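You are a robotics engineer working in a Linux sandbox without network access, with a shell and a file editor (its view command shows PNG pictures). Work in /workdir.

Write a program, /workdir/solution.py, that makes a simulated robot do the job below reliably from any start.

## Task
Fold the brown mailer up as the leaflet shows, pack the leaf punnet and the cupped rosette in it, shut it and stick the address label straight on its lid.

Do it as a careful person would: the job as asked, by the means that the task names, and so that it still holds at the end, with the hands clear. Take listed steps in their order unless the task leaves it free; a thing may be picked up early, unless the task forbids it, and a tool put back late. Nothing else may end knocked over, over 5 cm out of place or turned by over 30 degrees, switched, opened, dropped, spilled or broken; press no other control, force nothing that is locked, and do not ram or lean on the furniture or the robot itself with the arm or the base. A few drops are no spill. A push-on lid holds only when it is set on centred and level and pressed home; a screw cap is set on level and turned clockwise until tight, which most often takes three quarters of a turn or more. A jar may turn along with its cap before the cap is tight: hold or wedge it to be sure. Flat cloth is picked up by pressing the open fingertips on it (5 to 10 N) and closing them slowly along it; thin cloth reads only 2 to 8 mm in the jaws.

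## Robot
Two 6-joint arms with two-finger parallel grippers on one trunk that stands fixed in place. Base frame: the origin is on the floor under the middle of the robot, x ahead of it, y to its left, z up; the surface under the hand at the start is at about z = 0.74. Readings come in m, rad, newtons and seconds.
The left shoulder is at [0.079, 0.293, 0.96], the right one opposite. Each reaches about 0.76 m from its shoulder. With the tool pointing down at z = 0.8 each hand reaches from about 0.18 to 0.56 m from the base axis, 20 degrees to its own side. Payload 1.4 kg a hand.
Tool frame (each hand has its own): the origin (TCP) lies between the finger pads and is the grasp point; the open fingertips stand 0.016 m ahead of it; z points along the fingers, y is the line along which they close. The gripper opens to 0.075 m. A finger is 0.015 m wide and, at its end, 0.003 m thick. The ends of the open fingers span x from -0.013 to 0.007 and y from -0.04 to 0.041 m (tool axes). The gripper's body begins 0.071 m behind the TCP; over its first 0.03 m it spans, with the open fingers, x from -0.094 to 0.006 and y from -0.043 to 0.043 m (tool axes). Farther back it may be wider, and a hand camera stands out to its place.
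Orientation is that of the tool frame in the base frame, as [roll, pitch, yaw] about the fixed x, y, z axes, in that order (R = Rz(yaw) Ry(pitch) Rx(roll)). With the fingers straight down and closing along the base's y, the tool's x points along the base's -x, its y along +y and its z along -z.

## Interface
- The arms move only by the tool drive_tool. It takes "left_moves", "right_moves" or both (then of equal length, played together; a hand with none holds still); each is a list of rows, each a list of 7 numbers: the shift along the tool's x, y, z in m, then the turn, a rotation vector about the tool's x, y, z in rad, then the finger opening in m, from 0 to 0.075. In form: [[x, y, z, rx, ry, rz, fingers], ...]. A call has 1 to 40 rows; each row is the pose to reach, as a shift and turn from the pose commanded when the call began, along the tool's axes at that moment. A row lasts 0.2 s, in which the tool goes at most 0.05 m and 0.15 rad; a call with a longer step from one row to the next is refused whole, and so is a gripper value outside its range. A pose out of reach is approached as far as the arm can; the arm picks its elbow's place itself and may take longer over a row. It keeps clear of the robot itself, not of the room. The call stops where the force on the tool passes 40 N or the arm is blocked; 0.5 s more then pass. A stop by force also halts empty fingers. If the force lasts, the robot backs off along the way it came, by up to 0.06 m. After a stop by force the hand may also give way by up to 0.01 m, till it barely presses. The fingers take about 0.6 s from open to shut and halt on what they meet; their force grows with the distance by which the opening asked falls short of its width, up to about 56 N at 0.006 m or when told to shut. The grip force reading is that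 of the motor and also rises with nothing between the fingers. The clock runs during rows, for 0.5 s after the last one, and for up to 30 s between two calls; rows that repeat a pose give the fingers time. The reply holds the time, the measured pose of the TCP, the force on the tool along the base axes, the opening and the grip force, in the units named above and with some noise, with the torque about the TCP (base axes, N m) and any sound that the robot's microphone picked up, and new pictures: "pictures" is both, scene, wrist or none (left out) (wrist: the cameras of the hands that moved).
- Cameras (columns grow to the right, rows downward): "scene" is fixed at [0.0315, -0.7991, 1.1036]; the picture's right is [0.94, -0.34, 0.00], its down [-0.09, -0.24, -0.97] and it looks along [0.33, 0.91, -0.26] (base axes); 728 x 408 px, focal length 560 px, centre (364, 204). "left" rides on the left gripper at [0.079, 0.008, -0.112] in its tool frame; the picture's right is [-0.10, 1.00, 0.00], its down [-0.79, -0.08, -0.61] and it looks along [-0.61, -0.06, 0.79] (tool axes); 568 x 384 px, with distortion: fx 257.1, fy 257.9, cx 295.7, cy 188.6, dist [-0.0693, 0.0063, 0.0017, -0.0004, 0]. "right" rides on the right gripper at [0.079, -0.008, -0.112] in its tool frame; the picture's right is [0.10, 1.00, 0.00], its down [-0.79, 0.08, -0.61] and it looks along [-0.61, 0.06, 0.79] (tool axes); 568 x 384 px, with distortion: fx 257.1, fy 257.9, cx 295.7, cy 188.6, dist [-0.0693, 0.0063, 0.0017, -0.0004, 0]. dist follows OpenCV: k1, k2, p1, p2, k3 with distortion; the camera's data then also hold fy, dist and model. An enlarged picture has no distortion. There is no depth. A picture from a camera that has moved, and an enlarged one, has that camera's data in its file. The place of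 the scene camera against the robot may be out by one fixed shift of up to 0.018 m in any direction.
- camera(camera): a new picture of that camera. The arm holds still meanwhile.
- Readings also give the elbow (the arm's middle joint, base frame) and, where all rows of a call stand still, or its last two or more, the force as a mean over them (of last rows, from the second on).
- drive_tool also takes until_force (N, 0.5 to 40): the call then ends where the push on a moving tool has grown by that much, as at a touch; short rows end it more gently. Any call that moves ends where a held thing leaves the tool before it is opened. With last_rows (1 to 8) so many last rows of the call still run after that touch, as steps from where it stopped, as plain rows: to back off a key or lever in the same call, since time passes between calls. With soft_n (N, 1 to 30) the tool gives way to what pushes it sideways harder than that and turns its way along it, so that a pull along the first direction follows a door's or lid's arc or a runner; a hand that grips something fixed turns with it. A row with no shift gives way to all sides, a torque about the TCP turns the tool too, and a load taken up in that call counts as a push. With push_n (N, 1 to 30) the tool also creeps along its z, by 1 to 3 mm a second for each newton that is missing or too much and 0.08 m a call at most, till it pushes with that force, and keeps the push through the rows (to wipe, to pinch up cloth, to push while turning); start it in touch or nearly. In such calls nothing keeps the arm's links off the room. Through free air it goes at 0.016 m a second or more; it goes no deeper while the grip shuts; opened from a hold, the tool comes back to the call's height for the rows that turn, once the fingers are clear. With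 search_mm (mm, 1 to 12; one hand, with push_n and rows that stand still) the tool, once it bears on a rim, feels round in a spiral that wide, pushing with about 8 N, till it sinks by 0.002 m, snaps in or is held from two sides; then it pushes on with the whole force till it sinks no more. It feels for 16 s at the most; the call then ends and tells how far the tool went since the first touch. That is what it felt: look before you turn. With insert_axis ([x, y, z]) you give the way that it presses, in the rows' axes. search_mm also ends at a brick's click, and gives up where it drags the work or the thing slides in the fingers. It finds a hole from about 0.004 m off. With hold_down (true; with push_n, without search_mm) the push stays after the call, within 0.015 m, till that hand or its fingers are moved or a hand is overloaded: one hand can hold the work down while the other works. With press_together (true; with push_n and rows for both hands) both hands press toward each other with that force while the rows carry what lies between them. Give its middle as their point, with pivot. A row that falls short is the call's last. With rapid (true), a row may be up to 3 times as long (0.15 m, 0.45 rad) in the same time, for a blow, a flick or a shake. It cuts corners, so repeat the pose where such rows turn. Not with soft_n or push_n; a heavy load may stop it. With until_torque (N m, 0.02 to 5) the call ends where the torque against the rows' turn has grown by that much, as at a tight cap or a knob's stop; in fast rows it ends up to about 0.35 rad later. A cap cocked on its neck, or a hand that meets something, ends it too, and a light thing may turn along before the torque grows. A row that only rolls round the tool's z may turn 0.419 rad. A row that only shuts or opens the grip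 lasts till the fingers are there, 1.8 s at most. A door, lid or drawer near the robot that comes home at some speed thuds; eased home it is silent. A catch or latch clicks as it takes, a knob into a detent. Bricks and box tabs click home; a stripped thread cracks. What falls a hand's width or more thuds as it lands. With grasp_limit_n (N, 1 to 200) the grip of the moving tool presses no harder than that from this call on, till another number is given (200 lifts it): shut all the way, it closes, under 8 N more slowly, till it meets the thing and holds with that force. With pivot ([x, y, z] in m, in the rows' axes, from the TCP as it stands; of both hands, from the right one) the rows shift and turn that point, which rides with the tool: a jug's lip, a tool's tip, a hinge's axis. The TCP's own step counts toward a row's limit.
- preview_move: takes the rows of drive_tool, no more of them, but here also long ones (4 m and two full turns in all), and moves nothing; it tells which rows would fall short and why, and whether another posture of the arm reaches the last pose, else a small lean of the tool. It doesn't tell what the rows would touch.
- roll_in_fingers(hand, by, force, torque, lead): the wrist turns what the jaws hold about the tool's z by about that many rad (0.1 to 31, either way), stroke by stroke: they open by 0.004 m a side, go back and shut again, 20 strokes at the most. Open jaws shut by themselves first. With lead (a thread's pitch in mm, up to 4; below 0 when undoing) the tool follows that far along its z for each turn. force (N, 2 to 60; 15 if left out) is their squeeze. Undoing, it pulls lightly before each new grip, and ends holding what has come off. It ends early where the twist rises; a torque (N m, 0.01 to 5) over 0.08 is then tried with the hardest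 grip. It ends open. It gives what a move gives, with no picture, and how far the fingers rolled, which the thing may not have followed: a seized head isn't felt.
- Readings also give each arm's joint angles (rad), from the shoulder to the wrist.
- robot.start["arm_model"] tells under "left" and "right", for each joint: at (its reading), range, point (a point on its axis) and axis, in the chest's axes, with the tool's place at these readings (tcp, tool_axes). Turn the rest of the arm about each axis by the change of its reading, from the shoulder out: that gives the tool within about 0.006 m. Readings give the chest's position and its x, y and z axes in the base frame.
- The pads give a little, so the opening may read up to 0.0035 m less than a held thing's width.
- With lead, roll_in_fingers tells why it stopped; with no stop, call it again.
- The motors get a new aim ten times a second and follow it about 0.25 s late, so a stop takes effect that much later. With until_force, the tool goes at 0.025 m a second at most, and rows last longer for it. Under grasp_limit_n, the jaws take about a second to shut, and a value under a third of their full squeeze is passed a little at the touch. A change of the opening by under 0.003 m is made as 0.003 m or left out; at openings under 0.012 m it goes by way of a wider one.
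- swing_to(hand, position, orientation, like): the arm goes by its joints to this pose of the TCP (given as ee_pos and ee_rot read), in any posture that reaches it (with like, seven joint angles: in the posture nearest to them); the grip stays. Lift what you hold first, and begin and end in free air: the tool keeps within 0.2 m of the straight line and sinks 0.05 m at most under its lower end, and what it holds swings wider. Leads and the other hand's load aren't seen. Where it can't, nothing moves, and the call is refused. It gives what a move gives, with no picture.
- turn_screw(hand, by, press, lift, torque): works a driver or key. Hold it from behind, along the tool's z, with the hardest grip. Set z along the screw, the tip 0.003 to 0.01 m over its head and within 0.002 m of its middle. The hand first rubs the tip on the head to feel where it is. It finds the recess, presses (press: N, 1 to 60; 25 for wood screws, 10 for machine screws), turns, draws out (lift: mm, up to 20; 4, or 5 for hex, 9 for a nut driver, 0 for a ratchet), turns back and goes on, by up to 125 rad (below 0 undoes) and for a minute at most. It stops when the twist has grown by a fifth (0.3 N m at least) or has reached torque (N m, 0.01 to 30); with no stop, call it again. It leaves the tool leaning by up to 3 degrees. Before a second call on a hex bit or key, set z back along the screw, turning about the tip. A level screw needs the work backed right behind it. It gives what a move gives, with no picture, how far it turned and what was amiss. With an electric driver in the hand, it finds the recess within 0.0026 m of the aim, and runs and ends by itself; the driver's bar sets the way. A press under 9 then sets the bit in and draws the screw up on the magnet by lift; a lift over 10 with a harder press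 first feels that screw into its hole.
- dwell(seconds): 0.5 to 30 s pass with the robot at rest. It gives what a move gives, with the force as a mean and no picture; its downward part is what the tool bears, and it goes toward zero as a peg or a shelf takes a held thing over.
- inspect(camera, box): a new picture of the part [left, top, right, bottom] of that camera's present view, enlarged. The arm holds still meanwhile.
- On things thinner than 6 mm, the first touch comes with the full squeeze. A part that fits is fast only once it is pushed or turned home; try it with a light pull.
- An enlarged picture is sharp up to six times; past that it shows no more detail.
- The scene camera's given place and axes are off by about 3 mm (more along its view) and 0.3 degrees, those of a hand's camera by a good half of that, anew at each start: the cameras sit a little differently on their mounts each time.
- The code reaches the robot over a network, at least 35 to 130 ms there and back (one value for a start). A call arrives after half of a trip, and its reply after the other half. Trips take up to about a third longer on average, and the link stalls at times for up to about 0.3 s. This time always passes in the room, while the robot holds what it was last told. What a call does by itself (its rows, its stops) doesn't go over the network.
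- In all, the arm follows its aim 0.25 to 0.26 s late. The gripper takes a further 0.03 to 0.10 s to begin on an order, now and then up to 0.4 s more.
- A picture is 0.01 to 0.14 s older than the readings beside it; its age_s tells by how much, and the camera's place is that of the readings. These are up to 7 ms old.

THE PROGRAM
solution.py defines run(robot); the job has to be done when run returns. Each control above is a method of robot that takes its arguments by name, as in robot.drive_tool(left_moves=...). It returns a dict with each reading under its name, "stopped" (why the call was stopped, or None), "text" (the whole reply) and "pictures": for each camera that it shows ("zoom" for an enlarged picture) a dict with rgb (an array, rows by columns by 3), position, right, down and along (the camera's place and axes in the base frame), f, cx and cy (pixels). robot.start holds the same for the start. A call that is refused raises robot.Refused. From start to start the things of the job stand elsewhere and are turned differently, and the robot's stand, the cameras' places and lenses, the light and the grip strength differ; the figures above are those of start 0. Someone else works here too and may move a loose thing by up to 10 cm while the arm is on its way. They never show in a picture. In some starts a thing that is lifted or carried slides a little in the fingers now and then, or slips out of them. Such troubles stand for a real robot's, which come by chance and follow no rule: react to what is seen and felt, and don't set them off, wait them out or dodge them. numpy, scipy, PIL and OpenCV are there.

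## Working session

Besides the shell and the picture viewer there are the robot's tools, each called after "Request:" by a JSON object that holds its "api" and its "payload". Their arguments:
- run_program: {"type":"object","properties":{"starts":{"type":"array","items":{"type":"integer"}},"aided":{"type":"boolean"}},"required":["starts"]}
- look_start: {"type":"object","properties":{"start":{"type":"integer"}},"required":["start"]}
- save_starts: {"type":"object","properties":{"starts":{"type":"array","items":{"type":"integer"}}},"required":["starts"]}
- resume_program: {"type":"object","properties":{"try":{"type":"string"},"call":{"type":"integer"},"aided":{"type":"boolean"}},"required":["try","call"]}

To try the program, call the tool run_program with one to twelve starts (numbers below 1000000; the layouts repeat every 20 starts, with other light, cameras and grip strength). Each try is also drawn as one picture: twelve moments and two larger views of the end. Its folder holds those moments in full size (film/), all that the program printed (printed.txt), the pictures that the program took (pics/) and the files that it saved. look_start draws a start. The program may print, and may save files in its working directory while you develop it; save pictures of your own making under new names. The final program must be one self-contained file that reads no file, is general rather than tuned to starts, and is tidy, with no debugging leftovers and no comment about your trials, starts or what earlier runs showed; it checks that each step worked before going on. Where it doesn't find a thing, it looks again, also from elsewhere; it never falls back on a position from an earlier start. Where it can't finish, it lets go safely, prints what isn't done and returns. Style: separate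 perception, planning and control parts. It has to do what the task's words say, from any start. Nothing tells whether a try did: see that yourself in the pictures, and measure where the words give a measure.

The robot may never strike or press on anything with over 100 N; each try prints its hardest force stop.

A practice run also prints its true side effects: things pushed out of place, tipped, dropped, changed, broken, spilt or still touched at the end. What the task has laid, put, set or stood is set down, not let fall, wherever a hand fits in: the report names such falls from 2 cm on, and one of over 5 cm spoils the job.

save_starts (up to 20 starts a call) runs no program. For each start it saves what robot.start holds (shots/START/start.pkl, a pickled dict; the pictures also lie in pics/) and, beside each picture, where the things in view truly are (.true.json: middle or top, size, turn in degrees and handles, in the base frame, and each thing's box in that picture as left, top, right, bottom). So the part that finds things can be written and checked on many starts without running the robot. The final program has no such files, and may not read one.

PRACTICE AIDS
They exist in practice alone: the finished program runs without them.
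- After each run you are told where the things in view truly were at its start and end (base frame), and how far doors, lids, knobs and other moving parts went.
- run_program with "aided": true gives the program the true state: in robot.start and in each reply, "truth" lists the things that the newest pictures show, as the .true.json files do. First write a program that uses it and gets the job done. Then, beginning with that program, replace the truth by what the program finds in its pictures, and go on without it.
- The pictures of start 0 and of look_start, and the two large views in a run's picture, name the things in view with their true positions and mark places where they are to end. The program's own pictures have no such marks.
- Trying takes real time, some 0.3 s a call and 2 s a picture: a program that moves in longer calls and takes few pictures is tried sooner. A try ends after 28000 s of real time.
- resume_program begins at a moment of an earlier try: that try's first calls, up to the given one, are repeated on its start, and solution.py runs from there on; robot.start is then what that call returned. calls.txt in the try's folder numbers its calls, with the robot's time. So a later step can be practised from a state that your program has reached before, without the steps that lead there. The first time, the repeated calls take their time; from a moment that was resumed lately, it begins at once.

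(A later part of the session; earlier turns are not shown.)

```bash
cd /workdir; cat src/m_job.py
```

```text
# ======================================================================
# The job
# ======================================================================

def usual_site(x, yaw=-90):
    return level_pose(x, 0, TABLE_TOP + CARD / 2, yaw * DEG)


class Job:
    """The steps in their order. Each is repeated, from what the pictures then show, till it has worked."""

    def __init__(self, robot):
        self.rig, self.scene, self.spring = Rig(robot), Scene(), Spring()
        self.hands = Hands(self.rig, self.scene)
        self.eye = Eye(self.hands)
        self.holds, self.latched, self.site_cost = {}, set(), -np.inf

    @property
    def mailer(self):
        return self.scene.mailer

    def stages(self):
        return {"finding the things": self.eye.survey, "raising the walls": self.raise_walls,
                "folding the sides": self.fold_sides, "packing": self.pack, "folding the wings": self.fold_wings,
                "shutting the lid": self.shut, "sticking the label on": self.label}

    def achieve(self, name, least, step):
        """Repeat a step till the crease rests at that angle or more."""
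        self.repeat(f"the {name} fold", lambda: self.mailer.degrees(name) >= least, step, family(name))

    def repeat(self, what, done, step, creases=(), tries=6):
        for _ in range(tries):
            if done():
                return
            try:
                step()
            except Trouble as trouble:
                print(f"{what}: {trouble}; looking again")
                self.recover(creases)
        if not done():
            raise Trouble(f"{what} did not work")

    def recover(self, creases):
        """Let go, but for a good hold of the front wall, and measure afresh; creases that were being folded may have sprung back."""
        def sprung():
            return [self.mailer.folded(**{name: share * self.mailer.degrees(name) for name in creases[:3]}) for share in (0.55, 0)]

        for hand in HANDS:
            if self.pinches(OTHER[hand]):
                with contextlib.suppress(Trouble):
                    self.hands.let_go(hand)
                    self.hands.press(OTHER[hand], HOLD_FORCE)
                    return self.track(hand, dict.fromkeys(creases, 25), 0.024, sprung())
        self.clear()
        self.seek(nearest_hand(self.mailer.pose), dict.fromkeys(creases, 25), sprung())
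        self.clear()

    def seek(self, hand, spreads=None, others=()):
        """Measure the mailer, which may have been moved."""
        turned = [self.mailer.placed(self.mailer.site() @ level_pose(0, 0, 0, by * DEG)) for by in (45, -45)]
        for reach, more in ((0.04, []), (0.12, []), (0.12, turned)):
            with contextlib.suppress(Trouble):
                return self.track(hand, spreads, reach, [*more, *others])
        raise Trouble("the mailer is lost")

    def track(self, hand, spreads=None, reach=0.016, others=(), **options):
        """Measure the mailer. A pinched wall and all that the latched sides hold are known to stand square."""
        square = [name for side in self.latched for name in (*side_parts(side), side + " front ear", side + " back ear", "front", "back")]
        square += ["front"] * ("front" in self.holds.values())
        self.scene.mailer, *others = (mailer.folded(**dict.fromkeys(square, 90)) for mailer in (self.mailer, *others))
        self.eye.track(hand, (spreads or {}) | dict.fromkeys(square, 0), reach, others, **options)

    def clear(self):
        """Let go with both hands and park them, as far as that can be done."""
        for hand in sorted(HANDS, key=self.holds.__contains__):
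            if self.rig[hand].tip()[2] < 0.99 or hand in self.holds:
                self.release(hand)
        for hand in HANDS * 2:
            with contextlib.suppress(Trouble):
                self.hands.park(hand)

    def release(self, hand):
        if self.holds.pop(hand, None) == "front" and not self.latched:
            self.scene.mailer = self.mailer.placed(self.mailer.pose @ shift(0.015 * Y)).folded(front=50)
        self.hands.let_go(hand)

    def release_all(self):
        for hand in list(self.holds):
            self.release(hand)

    # ------------------------------------------------------------------ holding the mailer, and moving it

    def team(self, hand, hold, *works, without=()):
        """The other hand's hold, which keeps out of the way of this hand's strokes, and those strokes."""
        strokes = [self.hands.plan(hand, keys, NO_ARM, without) for keys in works]
        staying = max(hold[::-1], key=lambda key: np.linalg.norm(key.push))
        staying.later_cost = staying.cost(self.hands.judge(OTHER[hand], swept(strokes), without))
        return [self.hands.plan(OTHER[hand], hold, NO_ARM, without), *strokes]

    def hold(self, stroke, panel, **options):
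        self.release_all()
        self.hands.make_way(stroke)
        self.hands.follow(stroke, **options)
        self.holds[stroke.hand] = panel

    def site_for(self, plan, usual):
        return choose_site(self.mailer, plan, usual, {hand: self.hands.judge(hand, NO_ARM) for hand in HANDS})

    def cost_of(self, strokes):
        return total_cost(strokes, self.hands.judge("left").things)

    def drag_for(self, plan, usual):
        """Drag the mailer to where the planned strokes are easy; tell which hand should work."""
        best, site, worker = min(((*self.site_for(partial(plan, hand), usual)[::-1], hand) for hand in HANDS), key=lambda found: found[0])
        for bother in (3, 8, 30, 60):
            here, hand = min((self.cost_of(plan(hand, self.mailer)), hand) for hand in HANDS)
            if here < min(best + bother, 100):
                return hand
            self.drag(site, worker)
        raise Trouble("the mailer could not be dragged to where there is room")

    def drag(self, site, onlooker):
        for stop in way_to(self.mailer, site, self.hands.judge(onlooker).things)[0]:
            self.hands.drag(stop)
            self.hands.park(OTHER[onlooker])
            self.track(onlooker, reach=0.024)

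    def pinches(self, hand):
        return self.holds.get(hand) == "front" and CARD / 3 < self.rig[hand].width < 1.6 * CARD

    def pinch_front(self, hand, later_cost):
        """Take the front wall in a way that will also suit later; if there is no room for that, first drag the blank out."""
        sprung = "front" in self.holds.values() and not self.latched
        self.release_all()
        if sprung:
            self.track(hand, {"front": 10}, 0.028)
        for dragged in (False, True):
            keys = take_front(self.mailer, hand)
            keys[-1].later_cost = later_cost
            stroke = self.hands.plan(hand, keys, NO_ARM)
            if dragged or stroke.cost < later_cost.min() + 30:
                break
            self.drag(self.site_for(lambda mailer, **options: [self.hands.plan(hand, take_front(mailer, hand), NO_ARM, **options)],
                                    usual_site(0.37))[0], hand)
        self.hold(stroke, "front")
        self.rig.grip(hand, 0, rows=5)
        self.scene.mailer = self.mailer.placed(shift(self.rig[hand].lag() * [1, 1, 0]) @ self.mailer.pose)
        if not self.pinches(hand):
            raise Trouble("the front wall is not between the fingers")

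    def bring(self, hand, site, room=NO_ARM):
        """Take the mailer to the site by its front wall and hold it down there, clear of the other arm's room."""
        arm, judge, goal = self.rig[hand], self.hands.judge(hand, room), self.mailer.placed(site).folded(front=90)
        key = take_front(goal, hand)[-1]
        kept = judge.cost((site @ inv(self.mailer.site()) @ arm.tool())[None], key.span(), goal.boxes(), key.strain())[0]
        if self.holds.get(hand) != "front" or kept > key.cost(judge).min() + 10:
            self.pinch_front(hand, key.cost(judge))
        self.hands.park(OTHER[hand])
        self.hands.transport(hand, site)
        self.hands.press(hand, HOLD_FORCE)
        self.track(OTHER[hand], {"back": 4}, 0.02)
        if abs(apply(inv(self.mailer.poses()["front"]), arm.tip())[2]) > 0.008:
            self.release(hand)
            raise Trouble("the front wall has left the fingers")

    def overfold(self, hand, name, rest, keys_for, spreads):
        """Fold a crease so far that it should spring back to `rest`, and learn from where it does."""
        top = self.spring.top_for(name, rest)
        self.hands.do(hand, keys_for(top))
        self.scene.mailer = self.mailer.folded(**{name: rest})
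        self.track(hand, {name: 15} | spreads)
        self.spring.note(name, top, self.mailer.degrees(name))

    # ------------------------------------------------------------------ the front and back walls

    def raise_walls(self):
        self.achieve("back", 8, self.scoop)
        self.achieve("back", 20, self.lift_back)
        self.achieve("front", 35, self.sweep)
        self.achieve("back", 84, self.set_back)

    def plan_scoop(self, hand, mailer, **options):
        return self.team(hand, hold_down(mailer, "base", -25 * SIDE[hand], -12, 75), scoop_back(mailer, hand), **options)

    def plan_sweep(self, hand, mailer, **options):
        return self.team(hand, rock(mailer, OTHER[hand]), sweep_front(mailer, hand), **options)

    def plan_set_back(self, hand, mailer, **options):
        hold = hold_down(mailer, OTHER[hand] + " inner", -175 * SIDE[hand], 0, 60)
        return self.team(hand, hold, push_back(mailer, hand, self.spring.top_for("back", 92)), **options)

    def scoop(self):
        self.release_all()
        hand = self.drag_for(self.plan_scoop, usual_site(0.29))
        self.hold(self.plan_scoop(hand, self.mailer)[0], "base")
        self.track(hand, reach=0.008)
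        self.hands.do(hand, scoop_back(self.mailer, hand))
        self.track(hand, {"back": 12, "lid": 8, hand + " wing": 15})

    def lift_back(self):
        hand = self.hold_flat()
        self.hands.do(hand, push_back(self.mailer, hand, 65))
        self.track(hand, {"back": 12, "lid": 8, hand + " wing": 8})

    def sweep(self):
        def plan(hand, mailer, **options):
            return self.plan_sweep(hand, mailer, **options) + self.plan_set_back(hand, mailer.folded(front=50), **options)

        self.release_all()
        hand = self.drag_for(plan, usual_site(0.345))
        before = self.mailer
        try:
            self.hold(self.plan_sweep(hand, before)[0], "back")
            self.hands.do(hand, sweep_front(before, hand))
        finally:
            self.scene.mailer = self.mailer.folded(front=50)
            self.hold(self.plan_set_back(hand, before.folded(front=50))[0], "inner")
        self.track(hand, {"front": 25, "back": 12, "lid": 5})

    def hold_flat(self):
        """Have one hand press the blank down by a side flap; tell the other hand."""
        for holder, panel in self.holds.items():
            if panel == "inner" and self.plan_set_back(OTHER[holder], self.mailer)[1].cost < 50:
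                return OTHER[holder]
        self.release_all()
        hand = self.drag_for(self.plan_set_back, usual_site(0.31))
        self.hold(self.plan_set_back(hand, self.mailer)[0], "inner")
        return hand

    def set_back(self):
        hand = self.hold_flat()
        self.overfold(hand, "back", 92, partial(push_back, self.mailer, hand), dict.fromkeys(family("back")[1:], 10) | {"front": 5})

    # ------------------------------------------------------------------ the sides

    def fold_sides(self):
        self.release_all()
        for side in sorted(HANDS, key=lambda side: sum(self.side_site(side, works)[1] for works in (ear_works, roll_works))):
            for wall in WALLS:
                self.achieve(f"{side} {wall} ear", EAR_LEAST, partial(self.set_ear, side, wall))
            self.repeat(f"the {side} wall", lambda: side in self.latched, partial(self.roll, side), side_parts(side))

    def plan_side(self, side, works, mailer, **options):
        mailer = mailer.folded(front=90)
        return self.team(side, take_front(mailer, OTHER[side])[-1:], *works(mailer, side), **options)

    def side_site(self, side, works):
        usual = usual_site(0.39 if works is roll_works else 0.37, -90 - 7 * SIDE[side])
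        return self.site_for(partial(self.plan_side, side, works), usual)

    def hold_for(self, side, works):
        """Have the other hand hold the mailer down by its front wall, at a site that suits this side's works."""
        def cost():
            held = self.holds.get(OTHER[side]) == "front"
            return self.cost_of([self.hands.plan(side, keys) for keys in works(self.mailer, side)]) if held else np.inf

        if cost() < 12:
            return
        site, best = self.side_site(side, works)
        for bother in (6, 12, 30, 60):
            if cost() < min(best + bother, 100):
                return
            self.bring(OTHER[side], site, swept(self.plan_side(side, works, self.mailer.placed(site))[1:]))
        raise Trouble("the mailer could not be brought to where there is room")

    def set_ear(self, side, wall):
        if self.mailer.degrees("back") > 96:
            self.straighten_lid(side)
        self.hold_for(side, ear_works)
        self.overfold(side, f"{side} {wall} ear", 93, partial(fold_ear, self.mailer, side, wall), {"back": 5, "lid": 4})

    def straighten_lid(self, hand):
        self.hold_for(hand, lid_works)
        self.hands.do(hand, push_lid_back(self.mailer, hand))
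        self.track(hand, {"lid": 8, "back": 5})

    def roll(self, side):
        """Roll a side in, squeeze it and push its tab home, which clicks."""
        if overhang(self.mailer, side) > 4 * back_is_free(self.mailer) and not self.side_stands(side):
            self.straighten_lid(side)
        self.hold_for(side, roll_works)
        hands, parts, clicks = self.hands, side_parts(side), self.rig.clicks
        stood, stroke = self.side_stands(side), hands.plan(side, roll_side(self.mailer, side))
        if stroke.rows[0][1].opening:
            hands.follow(stroke)
        else:
            self.reach_under(stroke)
            hands.follow(stroke, approach=False, parts=slice(1, 2))
            if np.linalg.norm(self.rig[side].lag()) > 0.025:
                raise Trouble("the flap is caught on its way up")
            hands.follow(stroke, approach=False, parts=slice(2, None))
        self.scene.mailer = self.mailer.folded(**dict.fromkeys(parts, 90))
        hands.press(OTHER[side], HOLD_FORCE / 2)
        for force in (14, 18, 22):
            self.flatten(side)
            self.stroke_down(side, force)
            if self.rig.clicks > clicks:
                break
        self.rig.grip(side, 0.03)
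        hands.do(side, press_ridge(self.mailer, side, 18), onward=True)
        hands.press(OTHER[side], HOLD_FORCE)
        if self.rig.clicks == clicks:
            self.rig.dwell(20)
        self.track(side, dict.fromkeys(parts, 12) | {"back": 5}, others=[self.mailer.folded(**dict.fromkeys(parts, 50))])
        if self.side_stands(side) and (stood or self.rig.clicks > clicks):
< truncated lines 308-337 >
...off = across @ (arm.tip() - apply(self.mailer.pose, SIDE[side] * RIDGE * X))
        self.scene.mailer = self.mailer.placed(shift(off * across) @ self.mailer.pose)

    def stroke_down(self, side, force):
        """Let the jaws slide down the wall with a light grip, so that they draw its inner half toward the slot."""
        arm, across = self.rig[side], self.mailer.pose[:3, 0]
        astride = shift(across * (across @ arm.lag())) @ arm.goal
        self.rig.grip(side, arm.width + 0.004, rows=3, grasp_limit_n=9)
        self.rig.grip(side, 0, rows=8)
        with contextlib.suppress(Trouble):
            self.hands.move(side, shift(-0.01 * Z) @ astride, speed=0.015, push=-force * Z)
        self.hands.press(side, 0)
        self.rig.grip(side, arm.width + 0.004, grasp_limit_n=200)
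        self.hands.move(side, astride)

    # ------------------------------------------------------------------ the goods

    def plan_pick(self, name, box):
        place = self.scene.places[name]
        obstacles = self.scene.things(["board", name]) | box.boxes()
        return choose_poise(GOODS[name], place, Judge(self.rig[nearest_hand(place)], obstacles, NO_ARM))

    def plan_finish(self, held, box, **options):
        """The strokes that pack, shut and label the box; `held` is how the label will lie in the hand."""
        plan, places = partial(self.hands.plan, other_arm=NO_ARM, **options), self.scene.places
        winged = box.folded(**{side + " wing": 92 for side in HANDS})
        packing = {name: plan(nearest_hand(places[name]), set_in(box, good)) for name, good in GOODS.items() if name in places}
        for name, stroke in packing.items():
            stroke.cost += self.plan_pick(name, box)[2]
        return [*packing.values(),
                *(stroke for side in HANDS for stroke in self.team(side, take_lid(box, OTHER[side]), fold_wing(box, side, 148), **options)),
                *self.plan_flap(winged.folded(lid=54, tuck=12), **options),
                *[plan(nearest_hand(places["label"]), lay_label(winged.folded(lid=90, tuck=90), held))] * 2]

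    def place_box(self):
        """Stand the open box where the rest of the job is easy, and again if that has become much harder there."""
        plan = partial(self.plan_finish, self.label_grip()[1])
        if self.cost_of(plan(self.mailer)) > self.site_cost + 30:
            site, self.site_cost = self.site_for(plan, usual_site(0.4))
            self.repeat("placing the box", lambda: apart(site[None], self.mailer.site())[0] < 0.5,
                        lambda: self.bring(next(iter(self.holds), "left"), site))
            self.clear()

    def pack(self):
        self.repeat("standing the lid upright", lambda: self.mailer.degrees("lid") < 4,
                    lambda: self.straighten_lid(OTHER[next(iter(self.holds), "left")]), ["lid"])
        self.place_box()
        for name in GOODS:
            self.repeat(f"packing the {name}", lambda: name in self.scene.packed, partial(self.put_in, name))

    def put_in(self, name):
        """Find a good, and set it into the box unless it is there."""
        places = self.scene.places
        hand = self.eye.find(name)
        if not self.scene.in_box(places[name]):
            self.hands.park(OTHER[hand])
            self.seek(hand)
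            self.place_box()
            grasp = self.pick(hand, name)
            try:
                self.set_down(hand, name)
            except Trouble:
                self.put_back(hand, name, grasp)
                raise
            self.seek(hand)
            self.eye.find(name)
        if self.scene.in_box(places[name]):
            self.scene.packed[name] = inv(self.mailer.pose) @ places.pop(name)

    def has(self, hand, name):
        return abs(self.rig[hand].width - GOODS[name].size[1]) < 0.008

    def pick(self, hand, name):
        """Take a good gently and lift it, after a last look from just above it; tell the pose of the grasp."""
        good, hands, places = GOODS[name], self.hands, self.scene.places
        frame, poise, _ = self.plan_pick(name, self.mailer)
        hands.go(hand, poise, OPEN)
        seen = self.eye.examine(hand, name, places[name], 0.012)
        if seen is None:
            raise Trouble(f"the {name} is no longer there")
        places[name] = seen
        grasp = max(seen @ good.turns, key=lambda T: np.trace(T.T @ frame)) @ good.grip
        for height in (0.035, 0):
            hands.move(hand, shift(height * Z) @ grasp)
            self.rig.settle(hand)
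        self.rig.grip(hand, 0, rows=10, grasp_limit_n=good.squeeze)
        if not self.has(hand, name):
            raise Trouble(f"the {name} is not in the jaws")
        hands.move(hand, shift(0.06 * Z) @ grasp, carrying=True)
        return grasp

    def set_down(self, hand, name):
        def way():
            return [key.poses()[0] for key in set_in(self.mailer, GOODS[name], self.scene.packed.values())]

        hands = self.hands
        hands.go(hand, way()[0], settle=False)
        self.track(hand, reach=0.028, bearings=[None])
        before, above, near, behind, down = way()
        for T, speed in ((above, 0.04), (near, 0.03)):
            if not self.has(hand, name):
                raise Trouble(f"the {name} has slipped")
            hands.move(hand, T, speed=speed, carrying=True)
            if np.linalg.norm(self.rig[hand].lag()) > 0.012:
                hands.move(hand, above, carrying=True)
                raise Trouble(f"the {name} does not go into the box")
            self.rig.settle(hand)
        self.scene.places[name] = down @ inv(GOODS[name].grip)
        hands.move(hand, behind, down, speed=0.015, carrying=True)
        self.leave(hand, above, before)

    def put_back(self, hand, name, grasp):
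        if self.has(hand, name) and self.rig[hand].opening == 0:
            self.hands.go(hand, shift(0.045 * Z) @ grasp)
            self.hands.move(hand, grasp, speed=0.03)
            self.scene.places[name] = grasp @ inv(GOODS[name].grip)
            self.leave(hand, shift(0.06 * Z) @ grasp)

    def leave(self, hand, *way):
        """Loosen the jaws round a good, take them away and open them."""
        self.rig.grip(hand, self.rig[hand].width + 0.006)
        self.hands.move(hand, *way)
        self.rig.grip(hand, OPEN, grasp_limit_n=200)

    # ------------------------------------------------------------------ the lid

    def fold_wings(self):
        self.seek("left", {"lid": 5})
        for side in ("right", "left"):
            self.achieve(side + " wing", 86, partial(self.set_wing, side))

    def hold_lid(self, hand):
        if self.holds.get(hand) != "lid":
            other = OTHER[hand]
            if self.mailer.degrees("lid") < 10:
                self.place_box()
            self.hold(self.team(other, take_lid(self.mailer, hand), fold_wing(self.mailer, other, 148))[0], "lid", parts=slice(-1))
            self.track(other, {"lid": 5})

    def set_wing(self, side):
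        self.hold_lid(OTHER[side])
        self.overfold(side, side + " wing", 93, partial(fold_wing, self.mailer, side), {"lid": 5})

    def shut(self):
        self.repeat("shutting the lid", lambda: self.mailer.degrees("lid") >= LID_SHUT, self.advance_lid, ["lid", "tuck"], 9)
        self.clear()

    def advance_lid(self):
        lid, tuck = self.mailer.degrees("lid"), self.mailer.degrees("tuck")
        if tuck < 8 or lid < 30:
            self.bend_flap()
        elif lid + tuck < 160:
            self.tuck_flap()
        else:
            self.release_all()
            self.hands.park("left")
            self.press_home(self.hands.plan("right", press_lid(self.mailer, "right", 16)), 0)

    def press_home(self, stroke, part):
        """Press the lid, from that part of the stroke on. Among the rim's edges its last degrees are better felt than seen."""
        self.hands.follow(stroke, approach=not part, parts=slice(part, -1))
        felt = 90 - max(self.rig["right"].lag()[2], 0) / 0.07 / DEG
        self.hands.follow(stroke, approach=False, parts=slice(-1, None))
        self.track("right", {"lid": 6, "tuck": 0}, 0.028, others=[self.mailer.folded(lid=54, tuck=62)])
        if self.mailer.degrees("lid") > 78:
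            self.scene.mailer = self.mailer.folded(lid=felt, tuck=180 - felt)
            if felt < LID_SHUT:
                self.knock()

    def knock(self):
        """Knock lightly on the back wall, so that a good which has slid under the flap slides back."""
        stroke = self.hands.plan("right", run_up(self.mailer))
        self.hands.follow(stroke, parts=slice(1))
        start = self.rig["right"].goal
        self.hands.play({"right": [shift(-by * self.mailer.pose[:3, 1]) @ start for by in (0.045, 0.09, 0.09)]})
        self.scene.mailer = self.mailer.placed(self.mailer.pose @ shift(-0.03 * Y))
        self.hands.move("right", start, stroke.rows[0][0], speed=0.08)
        self.track("right", reach=0.028)

    def bend_flap(self):
        self.hold_lid("right")
        self.hands.park("left")
        self.hands.carry("right", "lid", self.mailer.folded(lid=LID_TILT), down=4)
        self.track("left", {"lid": 6, "tuck": 5})
        self.hands.do("left", lower_lid(self.mailer, "left")[:3])
        self.release("right")
        self.track("right", {"lid": 5})
        self.hands.park("right")
        if abs(apply(inv(self.mailer.poses()["lid"]), self.rig["left"].tip()) - np.array([-20, 173, 0]) * MM).max() > 0.015:
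            raise Trouble("the lid has got away from the finger")
        self.hands.do("left", lower_lid(self.mailer, "left")[3:] + bend_tuck(self.mailer, "left"), onward=True)
        self.track("left", {"lid": 12, "tuck": 14})

    def plan_flap(self, mailer, **options):
        return self.team("left", back_box(mailer.folded(lid=36, tuck=110), "right"), tuck_in(mailer, "left"), **options)

    def tuck_flap(self):
        """The left finger guides the flap into the box, while the right one backs the box and then presses the lid."""
        hands, left, before = self.hands, self.rig["left"], self.mailer
        self.hold(self.plan_flap(before)[0], "back")
        self.scene.mailer = before
        stroke, along = hands.plan("left", tuck_in(before, "left")), before.pose[:3, 1]
        hands.follow(stroke, parts=slice(-1))
        inside, key = stroke.rows[-1]
        hands.move("left", inside, speed=0.02)
        hands.play({hand: [self.rig[hand].goal] * 4 for hand in HANDS}, None, dict.fromkeys(HANDS, np.zeros(3)))
        self.holds = {"left": "tuck"}
        self.scene.mailer = key.mailer.placed(shift(along * (along @ left.lag())) @ before.pose)
        hands.move("right", shift(0.02 * along + 0.01 * Z) @ self.rig["right"].goal)
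        pressing = hands.plan("right", press_lid(self.mailer, "right", 14))
        hands.follow(pressing, parts=slice(1))
        hands.move("left", left.goal @ shift(-0.075 * Z))
        self.holds = {}
        hands.park("left")
        self.press_home(pressing, 1)

    # ------------------------------------------------------------------ the label

    def label(self):
        self.repeat("the label", lambda: "label" not in self.scene.places, self.stick_label)
        self.seek("right", {"lid": 6})
        self.scene.mailer = self.mailer.folded(lid=min(self.mailer.degrees("lid"), LID_SHUT - 1))
        self.shut()
        wanted = self.mailer.pose @ shift(np.array([LABEL_PLACE, 0, LID_TOP]) * MM)
        seen = self.eye.examine(self.eye.free_hand(wanted), "loose label", wanted, 0.025, [Z, (-0.4, 0, 1)], 30 * DEG)
        if seen is None or abs(yaw_of(inv(wanted) @ seen)) > 8 * DEG:
            raise Trouble("the label does not lie straight on the lid")
        self.clear()

    def label_grip(self, box=None):
        """How best to take the label for a box, or for one at a usual site."""
        label = self.scene.places["label"]
        boxes = [box] if box else [self.mailer.placed(usual_site(0.39, yaw)) for yaw in (-100, -90, -80)]
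        return choose_label_grip(label, boxes, self.hands.judge(nearest_hand(label), NO_ARM, ["label", "feeder"]))

    def stick_label(self):
        hand = self.eye.find("label")
        _, held, least = self.label_grip()
        if self.label_grip(self.mailer)[2] > least + 25:
            self.drag_for(lambda _, box, **options: [self.hands.plan(hand, lay_label(box, held), NO_ARM, **options)], usual_site(0.4))
        self.hands.park(OTHER[hand])
        held = self.peel(hand)
        self.hands.go(hand, self.hands.plan(hand, lay_label(self.mailer, held)).rows[0][0])
        self.seek(OTHER[hand])
        tool, bearings = self.rig[hand].tool(), [(-0.2, SIDE[hand] * y, 1) for y in (0.3, 0, 0.7)]
        seen = self.eye.examine(OTHER[hand], "loose label", tool @ held, 0.012, bearings, 25 * DEG)
        if seen is None:
            raise Trouble("the label is not in the jaws")
        self.hands.park(OTHER[hand])
        self.scene.places["feeder"] = self.scene.places.pop("label")
        self.lay(hand, inv(tool) @ seen)
        self.clear()

    def peel(self, hand):
        """Pinch the label's free end and peel it off its feeder; tell how it lies in the hand."""
        label, hands = self.scene.places["label"], self.hands
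        grip, held, cost = self.label_grip(self.mailer)
        if cost > 100:
            raise Trouble("the label cannot be brought to the lid")
        hands.go(hand, grip @ shift(-0.05 * Z), 0.04)
        for T in (grip @ shift(-0.02 * Z), grip):
            hands.move(hand, T)
            self.rig.settle(hand)
        self.rig.grip(hand, 0, rows=6)
        ways = np.array([(0, 3, 15), (0, 12, 30), (0, 25, 50), (0, 25, 100)]) * MM
        hands.move(hand, *shift(ways @ label[:3, :3].T) @ grip, speed=0.03)
        return held

    def lay(self, hand, held):
        """Roll the label on, pin it with the other hand, slide the finger out from under it and dab it down."""
        hands, other, mailer = self.hands, OTHER[hand], self.mailer
        hands.do(hand, lay_label(mailer, held))
        pin = dab(mailer, 0, 22, 6)
        hands.do(other, [Key(mailer, "base", (15, 25, 100)), *pin[:4]])
        T = self.rig[hand].goal
        opened = [T @ shift(np.sign(T[2, 1]) * width / 2 * Y) for width in (0.004, 0.008, 0.012, 0.012, 0.012)]
        hands.play({hand: opened}, {hand: [0.004, 0.008, 0.012]})
        ways = np.array([(0, -35, 4), (30 * SIDE[hand], -40, 20), (120 * SIDE[hand], -40, 60)]) * MM
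        hands.move(hand, *shift(ways @ mailer.pose[:3, :3].T) @ opened[-1], speed=0.025)
        hands.park(hand)
        hands.do(other, pin[4:] + [key for v in (8, -6, -18, -30, 31) for key in dab(mailer, 0, v, 6)], onward=True)


def run(robot):
    job = Job(robot)
    stages = job.stages()
    try:
        for name, stage in list(stages.items()):
            stage()
            del stages[name]
    except (Trouble, robot.Refused) as trouble:
        print(f"Giving up: {trouble}. Not done: {', '.join(stages)}.")
        job.clear()
```

```bash
cd /workdir; cat src/h_goods.py src/e_plan.py; diff src_old19/h_goods.py src/h_goods.py; sed -n 305,340p src/m_job.py
```

```text
# ======================================================================
# Planning: the goods
# ======================================================================

class Good:
    """A thing to pack. It stands on the origin of its frame, and the jaws take it across its y axis (mm, N, degrees).

    It is set down with a slight tilt, which keeps the thick part of the outer finger off the side wall.
    """

    def __init__(self, size, symmetry, squeeze, place, tilt, grip, lean):
        self.size, self.squeeze = np.array(size) * MM, squeeze
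        low_edge = self.size[1] / 2 * abs(np.sin(tilt * DEG))
        self.place = pose(rot_y(tilt * DEG) @ rot_z(np.pi / 2), [place * MM, 0, CARD / 2 + low_edge])
        self.grip = tip_pose(rot_y(-lean * DEG) @ DOWN, np.array(grip) * MM)
        self.turns = pose(rot_z(np.arange(symmetry) * 2 * np.pi / symmetry), np.zeros(3))


POISES = tip_pose(rot_y(np.array([5, -5, -15, -25]) * DEG) @ DOWN, 0.05 * Z)
GOODS = {"rosette": Good((48, 48, 23), 24, 3, -36, 12, (0, 0, 8), 34),
         "punnet": Good((85, 52, 17), 2, 4, 27, -10, (-2, 0, 5), 30)}


def choose_poise(good, place, judge):
    """The good's frame, turned as suits the hand; a pose just above it that is as upright as the arm allows; their cost."""
    frames = place @ good.turns
    cost = np.array([judge.cost(frames @ poise, OPEN, {}) + 3 * k for k, poise in enumerate(POISES)])
    cost += sum(judge.cost(shift(height * Z) @ frames @ good.grip, OPEN, {}) for height in (0, 0.06))
    k, turn = np.unravel_index(cost.argmin(), cost.shape)
    return frames[turn], frames[turn] @ POISES[k], cost.min()


def set_in(mailer, good, packed=()):
    """The way of a good down into the box, to the right of those at the `packed` poses, and back out of the flap's way."""
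    u = max([good.place[0, 3], *(min(T[0, 3] + 0.06, 0.04) for T in packed)])
    T = shift((u - good.place[0, 3]) * X) @ good.place @ good.grip
    return [Key(mailer, "base", apply(T, TIP) / MM + (0, v, w), opening=good.size[1] / MM, ways=T[:3, :3])
            for v, w in ((-45, 90), (0, 78), (0, 8), (7, 5), (7, -1))]



# ======================================================================
# Planning: free ways for the arms
# ======================================================================

class Room:
    """What one arm has to keep clear of."""

    def __init__(self, hand, boxes, other_arm, opening):
        self.hand, self.other_arm, self.opening = hand, other_arm, opening
        self.blocks = Blocks(boxes)

    def gaps(self, q):
        balls = arm_balls(self.hand, q, self.opening)
        return np.append(self.blocks.gaps(balls[:-5]), gap_between(balls, self.other_arm) - 0.03)

    def way(self, start, goal):
        """Joint angles from start to goal with free straight stretches between them, roomy ones if there are any."""
        way = self._search(start, goal, 0.024, 700) or self._search(start, goal, 0.014, 4000)
        if not way:
            raise Trouble(f"the {self.hand} arm finds no free way")
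        return way

    def _search(self, start, goal, room, attempts):
        near = [(q, np.minimum(self.gaps(q) - 0.002, room)) for q in (start, goal)]

        def free(q):
            need = np.minimum(*(least + 0.06 * np.abs(q - end).max() for end, least in near))
            return (self.gaps(q) >= np.minimum(need, room)).all()

        def joined(a, b):
            count = int(np.abs(b - a).max() / 0.035) + 1
            return all(free(a + (b - a) * k / count) for k in sorted(range(1, count + 1), key=lambda k: -(k & -k)))

        if joined(start, goal):
            return [goal]
        random = np.random.default_rng(0)
        trees = [[(start, None)], [(goal, None)]]
        for attempt in range(attempts):
            grown, other = trees[attempt % 2], trees[1 - attempt % 2]
            aim = start + (goal - start) * random.uniform() + random.normal(size=6) * (0.25 + attempt / 3000)
            aim = np.clip(aim, JOINT_LOW + 0.1, JOINT_HIGH - 0.1)
            parent = min(grown, key=lambda node: np.linalg.norm(node[0] - aim))
            q = parent[0] + (aim - parent[0]) * min(1, 0.4 / np.linalg.norm(aim - parent[0]))
            if joined(parent[0], q):
                grown.append((q, parent))
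                meeting = min(other, key=lambda node: np.linalg.norm(node[0] - q))
                if joined(q, meeting[0]):
                    halves = [lineage(grown[-1]), lineage(meeting)][::1 - 2 * (attempt % 2)]
                    return straightened(halves[0][::-1] + halves[1], joined)
        return []


def lineage(node):
    return [] if node is None else [node[0]] + lineage(node[1])


def straightened(way, joined):
    """The way without its start and without the corners that can be cut."""
    kept, at = [], 0
    while at < len(way) - 1:
        at = next(k for k in range(len(way) - 1, at, -1) if k == at + 1 or joined(way[at], way[k]))
        kept.append(way[at])
    return kept
27c27
<     """The good's frame, turned as suits the hand, and a pose just above it that is as upright as the arm allows."""
---
>     """The good's frame, turned as suits the hand; a pose just above it that is as upright as the arm allows; their cost."""
29c29,30
<     cost = np.array([judge.cost(frames @ poise, OPEN, {}) + 3 * k for k, poise in enumerate(POISES)]) + judge.cost(frames @ good.grip, OPEN, {})
---
>     cost = np.array([judge.cost(frames @ poise, OPEN, {}) + 3 * k for k, poise in enumerate(POISES)])
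>     cost += sum(judge.cost(shift(height * Z) @ frames @ good.grip, OPEN, {}) for height in (0, 0.06))
31c32
<     return frames[turn], frames[turn] @ POISES[k]
---
>     return frames[turn], frames[turn] @ POISES[k], cost.min()
            self.rig.dwell(20)
        self.track(side, dict.fromkeys(parts, 12) | {"back": 5}, others=[self.mailer.folded(**dict.fromkeys(parts, 50))])
        if self.side_stands(side) and (stood or self.rig.clicks > clicks):
            self.latched.add(side)

    def side_stands(self, side):
        outer, top, inner = map(self.mailer.degrees, side_parts(side))
        return outer > 78 and top + inner > 155

    def reach_under(self, stroke):
        """Tip the held mailer while the stroke's finger gets under its side flap."""
        holder = OTHER[stroke.hand]
        low = self.rig[holder].goal
        try:
            self.hands.lift(holder, 0.026)
            self.rig.settle(holder, 0.003, 2)
            self.scene.mailer = stroke.rows[0][1].mailer
            self.hands.follow(stroke, parts=slice(1))
        finally:
            self.rig[holder].bias = np.zeros(6)
            self.hands.move(holder, low)
            self.hands.press(holder, HOLD_FORCE)

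    def flatten(self, side):
        """Squeeze the rolled wall flat, which also tells where it stands. Rocking frees a tab that has caught on the base."""
        arm, (across, along) = self.rig[side], self.mailer.pose[:3, :2].T
        self.rig.grip(side, 0, rows=6, grasp_limit_n=45)
        if arm.width > 1.25 * WALL_WIDTH:
            ways = [from_rotvec(along * SIDE[side] * angle * DEG) @ arm.goal[:3, :3] for angle in (12, -3, 14, 0)]
            self.hands.move(side, *tip_pose(np.array(ways), apply(arm.goal, TIP)))
        if not 0.7 * WALL_WIDTH < arm.width < 1.25 * WALL_WIDTH:
            raise Trouble("the wall is not flat between the jaws")
        off = across @ (arm.tip() - apply(self.mailer.pose, SIDE[side] * RIDGE * X))
        self.scene.mailer = self.mailer.placed(shift(off * across) @ self.mailer.pose)

    def stroke_down(self, side, force):
```

```bash
cd /workdir; cat src/e_stroke.py
```

```text
# ======================================================================
# Planning: strokes of a hand on the mailer
# ======================================================================

def orientation_grid(leans=90, rolls=24, widest=66 * DEG):
    """Evenly spread orientations of a tool that points more or less down."""
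    k = np.arange(leans)
    by, toward = np.arccos(1 - (1 - np.cos(widest)) * k / (leans - 1)), k * np.pi * (3 - np.sqrt(5))
    leaned = rot_z(toward) @ rot_y(by) @ rot_z(-toward)
    return (leaned[:, None] @ rot_z(np.arange(rolls) * 2 * np.pi / rolls) @ DOWN).reshape(-1, 3, 3)


ANY_WAY = orientation_grid()
NO_ARM = np.array([[0, 0, 0, 0.001]])
TABLE = (shift([0.5, 0.0, TABLE_TOP - 0.1]), cuboid(2.0, 2.0, 0.2))


def shortage(have, want, scale):
    return (np.maximum(want - have, 0) / scale) ** 2


class Key:
    """A moment of a stroke: a point of the tool lies at a point of a panel and pushes.

    Lengths are in mm and forces in N, along the axes of the flat blank; `ways` are the tool's allowed orientations
    in the level frame of the mailer, and `later_push` is a downward push that is to follow at this pose.
    """

    def __init__(self, mailer, panel, point, push=(0, 0, 0), opening=0, ways=ANY_WAY, tool=(0, 0, 0), rows=1,
                 stop=False, rigid=False, wait=0, settle=False, insist=False, later_push=0):
        self.mailer, self.panel, self.rows, self.rigid = mailer, panel, rows, rigid
        self.stop, self.wait, self.settle, self.insist = stop or settle or insist or wait > 0, wait, settle, insist
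        self.point, self.push = np.array(point) * MM, np.array(push, float)
        self.opening, self.tool = opening * MM, TIP + np.array(tool) * MM
        self.ways = rot_z(yaw_of(mailer.pose)) @ np.reshape(ways, (-1, 3, 3))
        self.reached, self.later_cost, self.later_push = False, 0, later_push

    def place(self):
        return apply(self.mailer.poses()[self.panel], self.point)

    def force(self):
        return self.mailer.poses()[self.panel][:3, :3] @ self.push

    def span(self):
        """The opening with which the hand is rated: what is held between the jaws is not in their way."""
        return max(self.opening, 0.022 * self.rigid)

    def poses(self):
        return tip_pose(self.ways, self.place(), self.tool)

    def strain(self):
        return self.force() - self.later_push * Z

    def cost(self, judge):
        return np.zeros(1) if self.reached else judge.cost(self.poses(), self.span(), self.slabs(), self.strain()) + self.later_cost

    def slabs(self):
        """The panels as obstacles. Those being touched are thickened on their far side, so nothing goes through."""
        slabs = self.mailer.boxes()
        if self.opening == 0 and abs(self.point[2]) > CARD / 3:
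            for name in family(self.panel):
                if name == self.panel or abs(self.mailer.angles[name]) < 20 * DEG and self.panel != "base":
                    slabs[name] = slabs[name][0] @ shift(-np.sign(self.point[2]) * BACKING / 2 * Z), PANELS[name].thick_slab
        return slabs

    def toward(self, other, t):
        """The moment a fraction t of the way to the other key."""
        between = copy.copy(other)
        between.mailer = self.mailer.toward(other.mailer, t)
        point = self.point if self.panel == other.panel else apply(inv(self.mailer.poses()[other.panel]), self.place())
        push = self.force() @ self.mailer.poses()[other.panel][:3, :3]
        between.point, between.push = point + t * (other.point - point), push + t * (other.push - push)
        between.opening = self.opening + t * (other.opening - self.opening)
        between.tool = self.tool + t * (other.tool - self.tool)
        between.stop = other.stop and t == 1
        return between


class Judge:
    """Rates poses of one hand: 0 is comfortable and clear of everything, a few is tight, 100 or more will not do."""

    def __init__(self, arm, things, other_arm):
        self.arm, self.other_arm = arm, other_arm
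        self.things = Blocks(TRUNK | things)

    def parts(self, poses, opening, slabs, push=(0, 0, 0)):
        """The costs of each pose by cause; `slabs` are the panels, which only the fingertips may come near.

        The command for a push lies well beyond the pose, and has to keep off the robot's plinth too.
        """
        q = inverse(self.arm.hand, poses)
        readings = q - self.arm.calibration.values[:6]
        margin = joint_margin(readings)
        costs = {"joints": shortage(margin, 0.3, 0.12) + 100 * (margin < 0.06),
                 "stretch": shortage(q[:, 2] - FOREARM_BEND, 1.1, 0.25)}
        live = np.flatnonzero(margin >= 0.06)
        if len(live) == 0:
            return costs
        balls = arm_balls(self.arm.hand, q[live], opening)
        tips = apply(poses[live], TIP + np.outer([-0.5, 0.5], Y) * opening)
        from_tips = np.linalg.norm(balls[:, :, None, :3] - tips[:, None], axis=3).min(2)
        padded = balls + np.clip(0.16 * from_tips - 5 * MM, -5 * MM, 8 * MM)[..., None] * [0, 0, 0, 1]
        panels = Blocks({"table": TABLE} | slabs)
        found = dict(zip(panels.names, shortage(panels.gaps(padded[:, :-5]), 0, 3 * MM)))
        gaps = self.things.gaps(balls[:, :-5])
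        found |= zip(self.things.names, shortage(gaps, 15 * MM, 6 * MM) + 100 * (gaps < 2 * MM))
        gap = gap_between(balls, self.other_arm)
        found["other arm"] = shortage(gap, 35 * MM, 10 * MM) + 100 * (gap < 10 * MM)
        if np.linalg.norm(push) > 5:
            commanded = arm_balls(self.arm.hand, readings[live] + self.arm.lead(q[live], push), opening)
            gap = Blocks({"plinth": PLINTH}).gaps(commanded[:, :-5])[0]
            found["command"] = shortage(gap, 8 * MM, 5 * MM) + 100 * (gap < -12 * MM)
        for name, cost in found.items():
            costs[name] = np.zeros(len(poses))
            costs[name][live] = cost
        return costs

    def cost(self, poses, opening, slabs, push=(0, 0, 0)):
        return sum(self.parts(poses, opening, slabs, push).values()) + 0.5 * (1 + poses[:, 2, 2])


class Stroke:
    """The rows of a stroke through its keys, with the tool turned the best way at each."""

    def __init__(self, judge, keys, step=0.008):
        self.hand = judge.arm.hand
        chosen, self.cost = self._best_ways(judge, keys)
        self.corners = list(zip(chosen, keys))
        self.rows = self.corners[:1]
        for A, B, a, b in zip(chosen, chosen[1:], keys, keys[1:]):
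            way = 2 * np.linalg.norm(a.toward(b, 0.5).place() - a.place())
            turn = np.abs(inverse(self.hand, A) - inverse(self.hand, B)).max()
            count = max(b.rows, int(max(way / step, turn / 0.09) + 0.5))
            for t in np.arange(1, count + 1) / count:
                key = a.toward(b, t)
                self.rows.append((tip_pose(blend(A, B, t)[:3, :3], key.place(), key.tool), key))
        self.cost += 100 * (judge.arm.margin(np.array([T for T, _ in self.rows])).min() < 0.01)

    def _best_ways(self, judge, keys, kept=250):
        layers, total, before, best = [], None, None, None
        for key in keys:
            poses, cost = key.poses(), key.cost(judge)
            best = best if key.rigid and layers else np.argsort(cost)[:kept]
            q, cost, parents = inverse(self.hand, poses[best]), cost[best], None
            if total is not None:
                moves = total + 2 * ((q[:, None] - before) ** 2).sum(2) + 1e4 * key.rigid * (1 - np.eye(len(q), len(before)))
                parents, cost = moves.argmin(1), cost + moves.min(1)
            layers.append((poses[best], parents))
            total, before = cost, q
        at, chosen = total.argmin(), []
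        for poses, parents in layers[::-1]:
            chosen.insert(0, poses[at])
            at = None if parents is None else parents[at]
        return chosen, total.min()

    def samples(self, count):
        return [self.rows[int(k)] for k in np.linspace(0, len(self.rows) - 1, count)]

    def swept(self):
        """Balls that fill the room which the arm and the moving panels need."""
        arm = np.vstack([arm_balls(self.hand, inverse(self.hand, T), key.opening) for T, key in self.corners + self.samples(10)])
        arm = arm[np.unique(np.round(arm / 0.014), axis=0, return_index=True)[1]]
        points = np.array([borders(key.mailer)[0, ::6] for _, key in self.samples(16)])
        moving = points[np.linalg.norm(points - points[0], axis=2) > 0.03]
        return np.vstack([arm, np.pad(moving, ((0, 0), (0, 1)), constant_values=-0.014)])

    def parts(self):
        """The rows from one stop to the next."""
        ends = [k + 1 for k, (_, key) in enumerate(self.rows[:-1]) if k and key.stop]
        return [self.rows[a:b] for a, b in zip([0] + ends, ends + [None])]


def swept(strokes):
    return np.vstack([NO_ARM, *(stroke.swept() for stroke in strokes)])


# ======================================================================
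# Planning: where the mailer should lie for the next strokes, and how to drag it there
# ======================================================================

SITES = level_pose(*grid(np.arange(0.29, 0.445, 0.0125), np.arange(-0.2, 0.201, 0.02), TABLE_TOP + CARD / 2,
                         np.arange(-115, -64, 5) * DEG))
DRAG_FORCE, HOLD_FORCE = 13, 20
UPRIGHT = orientation_grid(14, 12, 36 * DEG)


def crowding(mailer, moves, things, every=7):
    """The cost of the mailer's nearness to the things, after each of the moves. Brushing the leaflet does no harm."""
    gaps = things.gaps(moved_balls(moves, np.pad(borders(mailer)[0, ::every], ((0, 0), (0, 1)))))
    return sum(shortage(gap, 10 * MM, 12 * MM) if name == "leaflet" else shortage(gap, 14 * MM, 5 * MM) + 40 * (gap < MM)
               for name, gap in zip(things.names, gaps))


def total_cost(strokes, things):
    """The cost of strokes, and of the room that the mailer takes up meanwhile."""
    crowded = max(crowding(key.mailer, np.eye(4)[None], things, 2)[0] for stroke in strokes for _, key in stroke.corners)
    return sum(stroke.cost for stroke in strokes) + crowded


def rough_cost(strokes, moves, judges, every):
    """The cost of strokes after each of the moves, were the tool's turn against the mailer left as it is."""
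    total = 0
    for stroke in strokes:
        judge = judges[stroke.hand]
        costs = [judge.cost(moves @ T, key.span(), {}, key.strain()) + crowding(key.mailer, moves, judge.things) / 3
                 for T, key in stroke.corners[::-every]]
        total += 2 * np.mean(costs, axis=0) + 0.5 * np.max(costs, axis=0)
    return total


def apart(sites, site):
    """How unlike some sites are to another: 1 for a shift of 25 mm, or a turn of 8 degrees."""
    return np.hypot(np.linalg.norm(sites[:, :2, 3] - site[:2, 3], axis=1) / 0.025, wrap(yaw_of(sites) - yaw_of(site)) / (8 * DEG))


def way_to(mailer, site, things):
    """The sites by which the mailer gets to the given one, round a corner if need be, and the cost of that way."""
    here = mailer.site()
    start, end = (np.array([*T[:3, 3], yaw_of(T)]) for T in (here, site))
    xs, ys, _, yaws = np.linspace(start, end, 3).T
    corners = np.column_stack(grid(xs, [*ys, ys.min() - 0.04, ys.max() + 0.04], end[2], yaws))
    stages = np.concatenate([np.linspace(start, corners, 7), np.linspace(corners, end, 7)[1:]])
    crowded = crowding(mailer, level_pose(*stages.reshape(-1, 4).T) @ inv(here), things, 3).reshape(len(stages), -1)
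    corners = level_pose(*corners.T)
    legs = np.array([apart(corners, here), apart(corners, site)])
    longer = legs.sum(0) - apart(site[None], here)
    brushing = (np.maximum(crowded[1:] - max(crowded[-1, 0], 2), 0).reshape(2, 6, -1).mean(1) * legs).sum(0)
    cost = 2 * np.maximum(crowded.max(0) - max(crowded[0, 0], crowded[-1, 0], 2), 0) + 0.3 * brushing + 0.5 * longer
    best = cost.argmin()
    return [corners[best], site][int(longer[best] < 0.01):], cost[best]


def choose_site(mailer, plan, usual, judges):
    """The site at which the strokes that `plan` makes for a mailer are easiest, and what they cost there."""
    here, things = mailer.site(), judges["left"].things
    toll = 0.15 * apart(SITES, here) + (apart(SITES, usual) / 5) ** 2
    among, best, found = np.arange(len(SITES)), usual, {}
    for _ in range(3):
        strokes = plan(mailer.placed(best), without=EVERYTHING)
        for every, kept in ((4, 160), (1, 60)):
            guess = toll[among] + rough_cost(strokes, SITES[among] @ inv(best), judges, every)
            among = among[np.argsort(guess)[:kept]]
        for _ in range(4):
            if len(among):
                k, site = among[0], SITES[among[0]]
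                toll[k] += way_to(mailer, site, things)[1]
                found[k] = total_cost(plan(mailer.placed(site)), things)
                among = among[apart(SITES[among], site) > 1]
        k = min(found, key=lambda k: found[k] + toll[k])
        best, among = SITES[k], np.setdiff1d(np.flatnonzero(apart(SITES, SITES[k]) < 3.5), list(found))
    return best, found[k]


def drag_holds(mailer, goal, judges):
    """For each hand, a pose in the mailer's frame at which its fingertip can press and take the blank, or the shut box, to the goal."""
    stages = [mailer.toward(mailer.placed(goal), t) for t in (0, 0.5, 1)]
    options = {}
    for hand in HANDS:
        spots = ([(45, 0)] + [(115, 0), (180, 0)] * int(mailer.degrees(hand + " outer") < 4)
                 + [(45, 80), (45, 160)] * int(mailer.degrees("back") < 4))
        w = LID_TOP if mailer.degrees("lid") > 80 else CARD / 2 / MM
        holds = np.concatenate([tip_pose(UPRIGHT, np.array([SIDE[hand] * u, v, w]) * MM) for u, v in spots])
        cost = sum(judges[hand].cost(stage.pose @ holds, 0, stage.boxes(), -DRAG_FORCE * Z)
                   + shortage(apply(stage.pose @ holds, TIP)[:, 0], 0.28, 0.01) for stage in stages)
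        best = np.argsort(cost.reshape(len(spots), -1))[:, :3] + len(UPRIGHT) * np.arange(len(spots))[:, None]
        options[hand] = [(holds[k], cost[k], [arm_balls(hand, inverse(hand, stage.pose @ holds[k]), 0) for stage in stages])
                         for k in best.ravel()]

    def pair_cost(pair):
        (A, cost_a, balls_a), (B, cost_b, balls_b) = pair
        gap = min(map(gap_between, balls_a, balls_b))
        return cost_a + cost_b + shortage(gap, 0.04, 0.004) + shortage(np.linalg.norm(A[:3, 3] - B[:3, 3]), 0.22, 0.05)

    pair = min(itertools.product(*options.values()), key=pair_cost)
    if pair_cost(pair) > 100:
        raise Trouble("the hands cannot both reach the mailer to drag it")
    return {hand: option[0] for hand, option in zip(HANDS, pair)}
```

```bash
cd /workdir/dev; cat dry.sh; cat fake.py 2>/dev/null | head -120; tail -30 /tmp/fake4.txt
```

```text
#!/bin/bash
# dry runs: prints only the bad lines
cd /workdir/dev
printf '%s\n' "$@" | xargs -P2 -I{} sh -c 'OMP_NUM_THREADS=1 OPENBLAS_NUM_THREADS=1 python3 fake.py {} > /tmp/fake{}.txt 2>&1'
for n in "$@"; do echo "== $n: $(grep -E '^done|^FAILED' /tmp/fake$n.txt) $(tail -1 /tmp/fake$n.txt)"; grep -E "TROUBLE|cost ([3-9][0-9]|[0-9]{3,})\." /tmp/fake$n.txt | cut -c1-150 | head -5; done
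# offline dry run: a robot that goes exactly where it is told, eyes replaced by the expected state
import sys,pickle,json,os; os.makedirs('/tmp/fake',exist_ok=True)
exec(open('/workdir/dev/lib.py').read()); exec(open('/workdir/dev/full.py').read()); os.chdir('/tmp/fake')
def truth_of(n):
    T={}
    for c in('scene','left','right'):
        for t in json.load(open(f'/workdir/shots/{n}/pics/000_{c}.true.json'))['things']: T[t['name']]=t
    return T
class Fake:
    Refused=RuntimeError
    def __init__(s,n):
        s.start=pickle.load(open(f'/workdir/shots/{n}/start.pkl','rb')); s.T={h:read_pose(s.start,h) for h in HANDS}; s.w={h:.075 for h in HANDS}; s.t=0; s.block=0
    def reply(s):
        r={'text':'heard: click'*(s.block==.009),'stopped':None,'time':s.t}
        for h in HANDS: r|={h+'_ee_pos':s.T[h][:3,3],h+'_ee_rot':Rotation.from_matrix(s.T[h][:3,:3]).as_euler('xyz'),h+'_grip_width':max(s.w[h],s.block,.0025),h+'_contact_force':[0,0,0]}
        return r
    def drive_tool(s,grasp_limit_n=None,**k):
        if grasp_limit_n: s.block=.05*(grasp_limit_n<6)+.009*(grasp_limit_n in(9,45))
        for h in HANDS:
            m=k.get(h+'_moves')
            if m: s.T[h]=s.T[h]@twist(np.array(m[-1][:6])); s.w[h]=m[-1][6]; n=len(m)
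        s.t+=.2*n+.5; return s.reply()
    def dwell(s,seconds): s.t+=seconds; return s.reply()
def dry(n,places=None):
    global say
    job=begin(Fake(n)); T=truth_of(n); sc=job.scene; m=T['brown mailer']
    Rig.settle=lambda *a,**k:True; Hands.insist=lambda *a:0; Arm.learn=lambda s:0
    Arm.tool=lambda s:getattr(s,'goal',forward(s.hand,s.joints))
    sc.mailer=Mailer(level_pose(*m['centre'][:2],.7415,m['yaw']*DEG)); sc.unexplored=set()
    sc.places=places(n,T)
    import glob
    for f in sorted(glob.glob(f'/workdir/runs/1*_start{n}/ck_00[5-9]?.pkz'))[::-1]:
        P=fetch(f)[1][1].places
        if len(P)==5: sc.places=P; print('real places',f); break
    def tr(s,hand,spreads,*a,**k):
        M=s.scene.mailer; s.aim(hand,borders(M)[0][borders_of(["base","front","back",*spreads])],.28,M.site()[:3,:3]@(0.35*SIDE[hand],-.25,1))
    Eye.track=tr; Eye.find=lambda s,name:nearest_hand(s.scene.places[name])
    Eye.examine=lambda s,hand,name,guess,reach,bearings=(None,),turn=0:(bearings[0] is None or s.aim(hand,apply(guess,.05*np.eye(3)[:2]),.22,bearings[0]),guess)[1]
    if os.environ.get('L'): Job.fold_sides=lambda s,f=Job.fold_sides:(f(s),setattr(s.scene,'mailer',s.mailer.folded(lid=13)))
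    for h in HANDS: job.hands.park(h,OPEN)
    DEV['stage']='raising the walls'; go_on(job)
def places(n,T):
    P={k:level_pose(*T[v]['centre'][:2],.815 if k=='label' else .752,T[v]['yaw']*DEG) for k,v in TN.items() if v in T}
    P.setdefault('label',level_pose(.4,-.42,.815,-np.pi/2)); P.setdefault('board',P['punnet']@shift([0,.05,0]))
    for k,v in(('punnet',-.05),('rosette',.05)): P.setdefault(k,P['board']@shift([0,v,0]))
    P['leaflet']=level_pose(.565 if n in(5,7,14,18) else .62,0,.74,-np.pi/2); return P
if __name__=='__main__':
    say=print; dry(int(sys.argv[1]),places)
  ~~ 180 heard: click
  ~~ 181 heard: click
  ~~ 182 heard: click
  #185 right stroke on base cost 0.7 
#189 pack  t=577
  site (365 -0 -85) 131.9
  #189 bring left (365 -0 -85)
#203 put_in rosette t=613
#219 put_in punnet t=665
#235 set_wing right t=714
  #235 left stroke on lid cost 7.2 
  #240 right stroke on right wing cost 1.9 
  spring right wing top 148 rest 93.0 share 0.670
#250 set_wing left t=770
  #254 right stroke on lid cost 10.7 
  #259 left stroke on left wing cost 1.9 
  spring left wing top 148 rest 93.0 share 0.670
#269 bend_flap  t=835
  #272 left stroke on lid cost 0.1 
  #281 left stroke on lid cost 4.4 
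#289 tuck_flap  t=899
  #289 right stroke on base cost 10.0 
  #292 left stroke on tuck cost 3.7 
  #303 right stroke on lid cost 3.1 
#317 stick_label  t=972
  #326 right stroke on base cost 9.8 
  #330 left stroke on base cost 0.1 
  #335 left stroke on base cost 0.7 
done sticking the label on
#358 end real 132 t=1119
```

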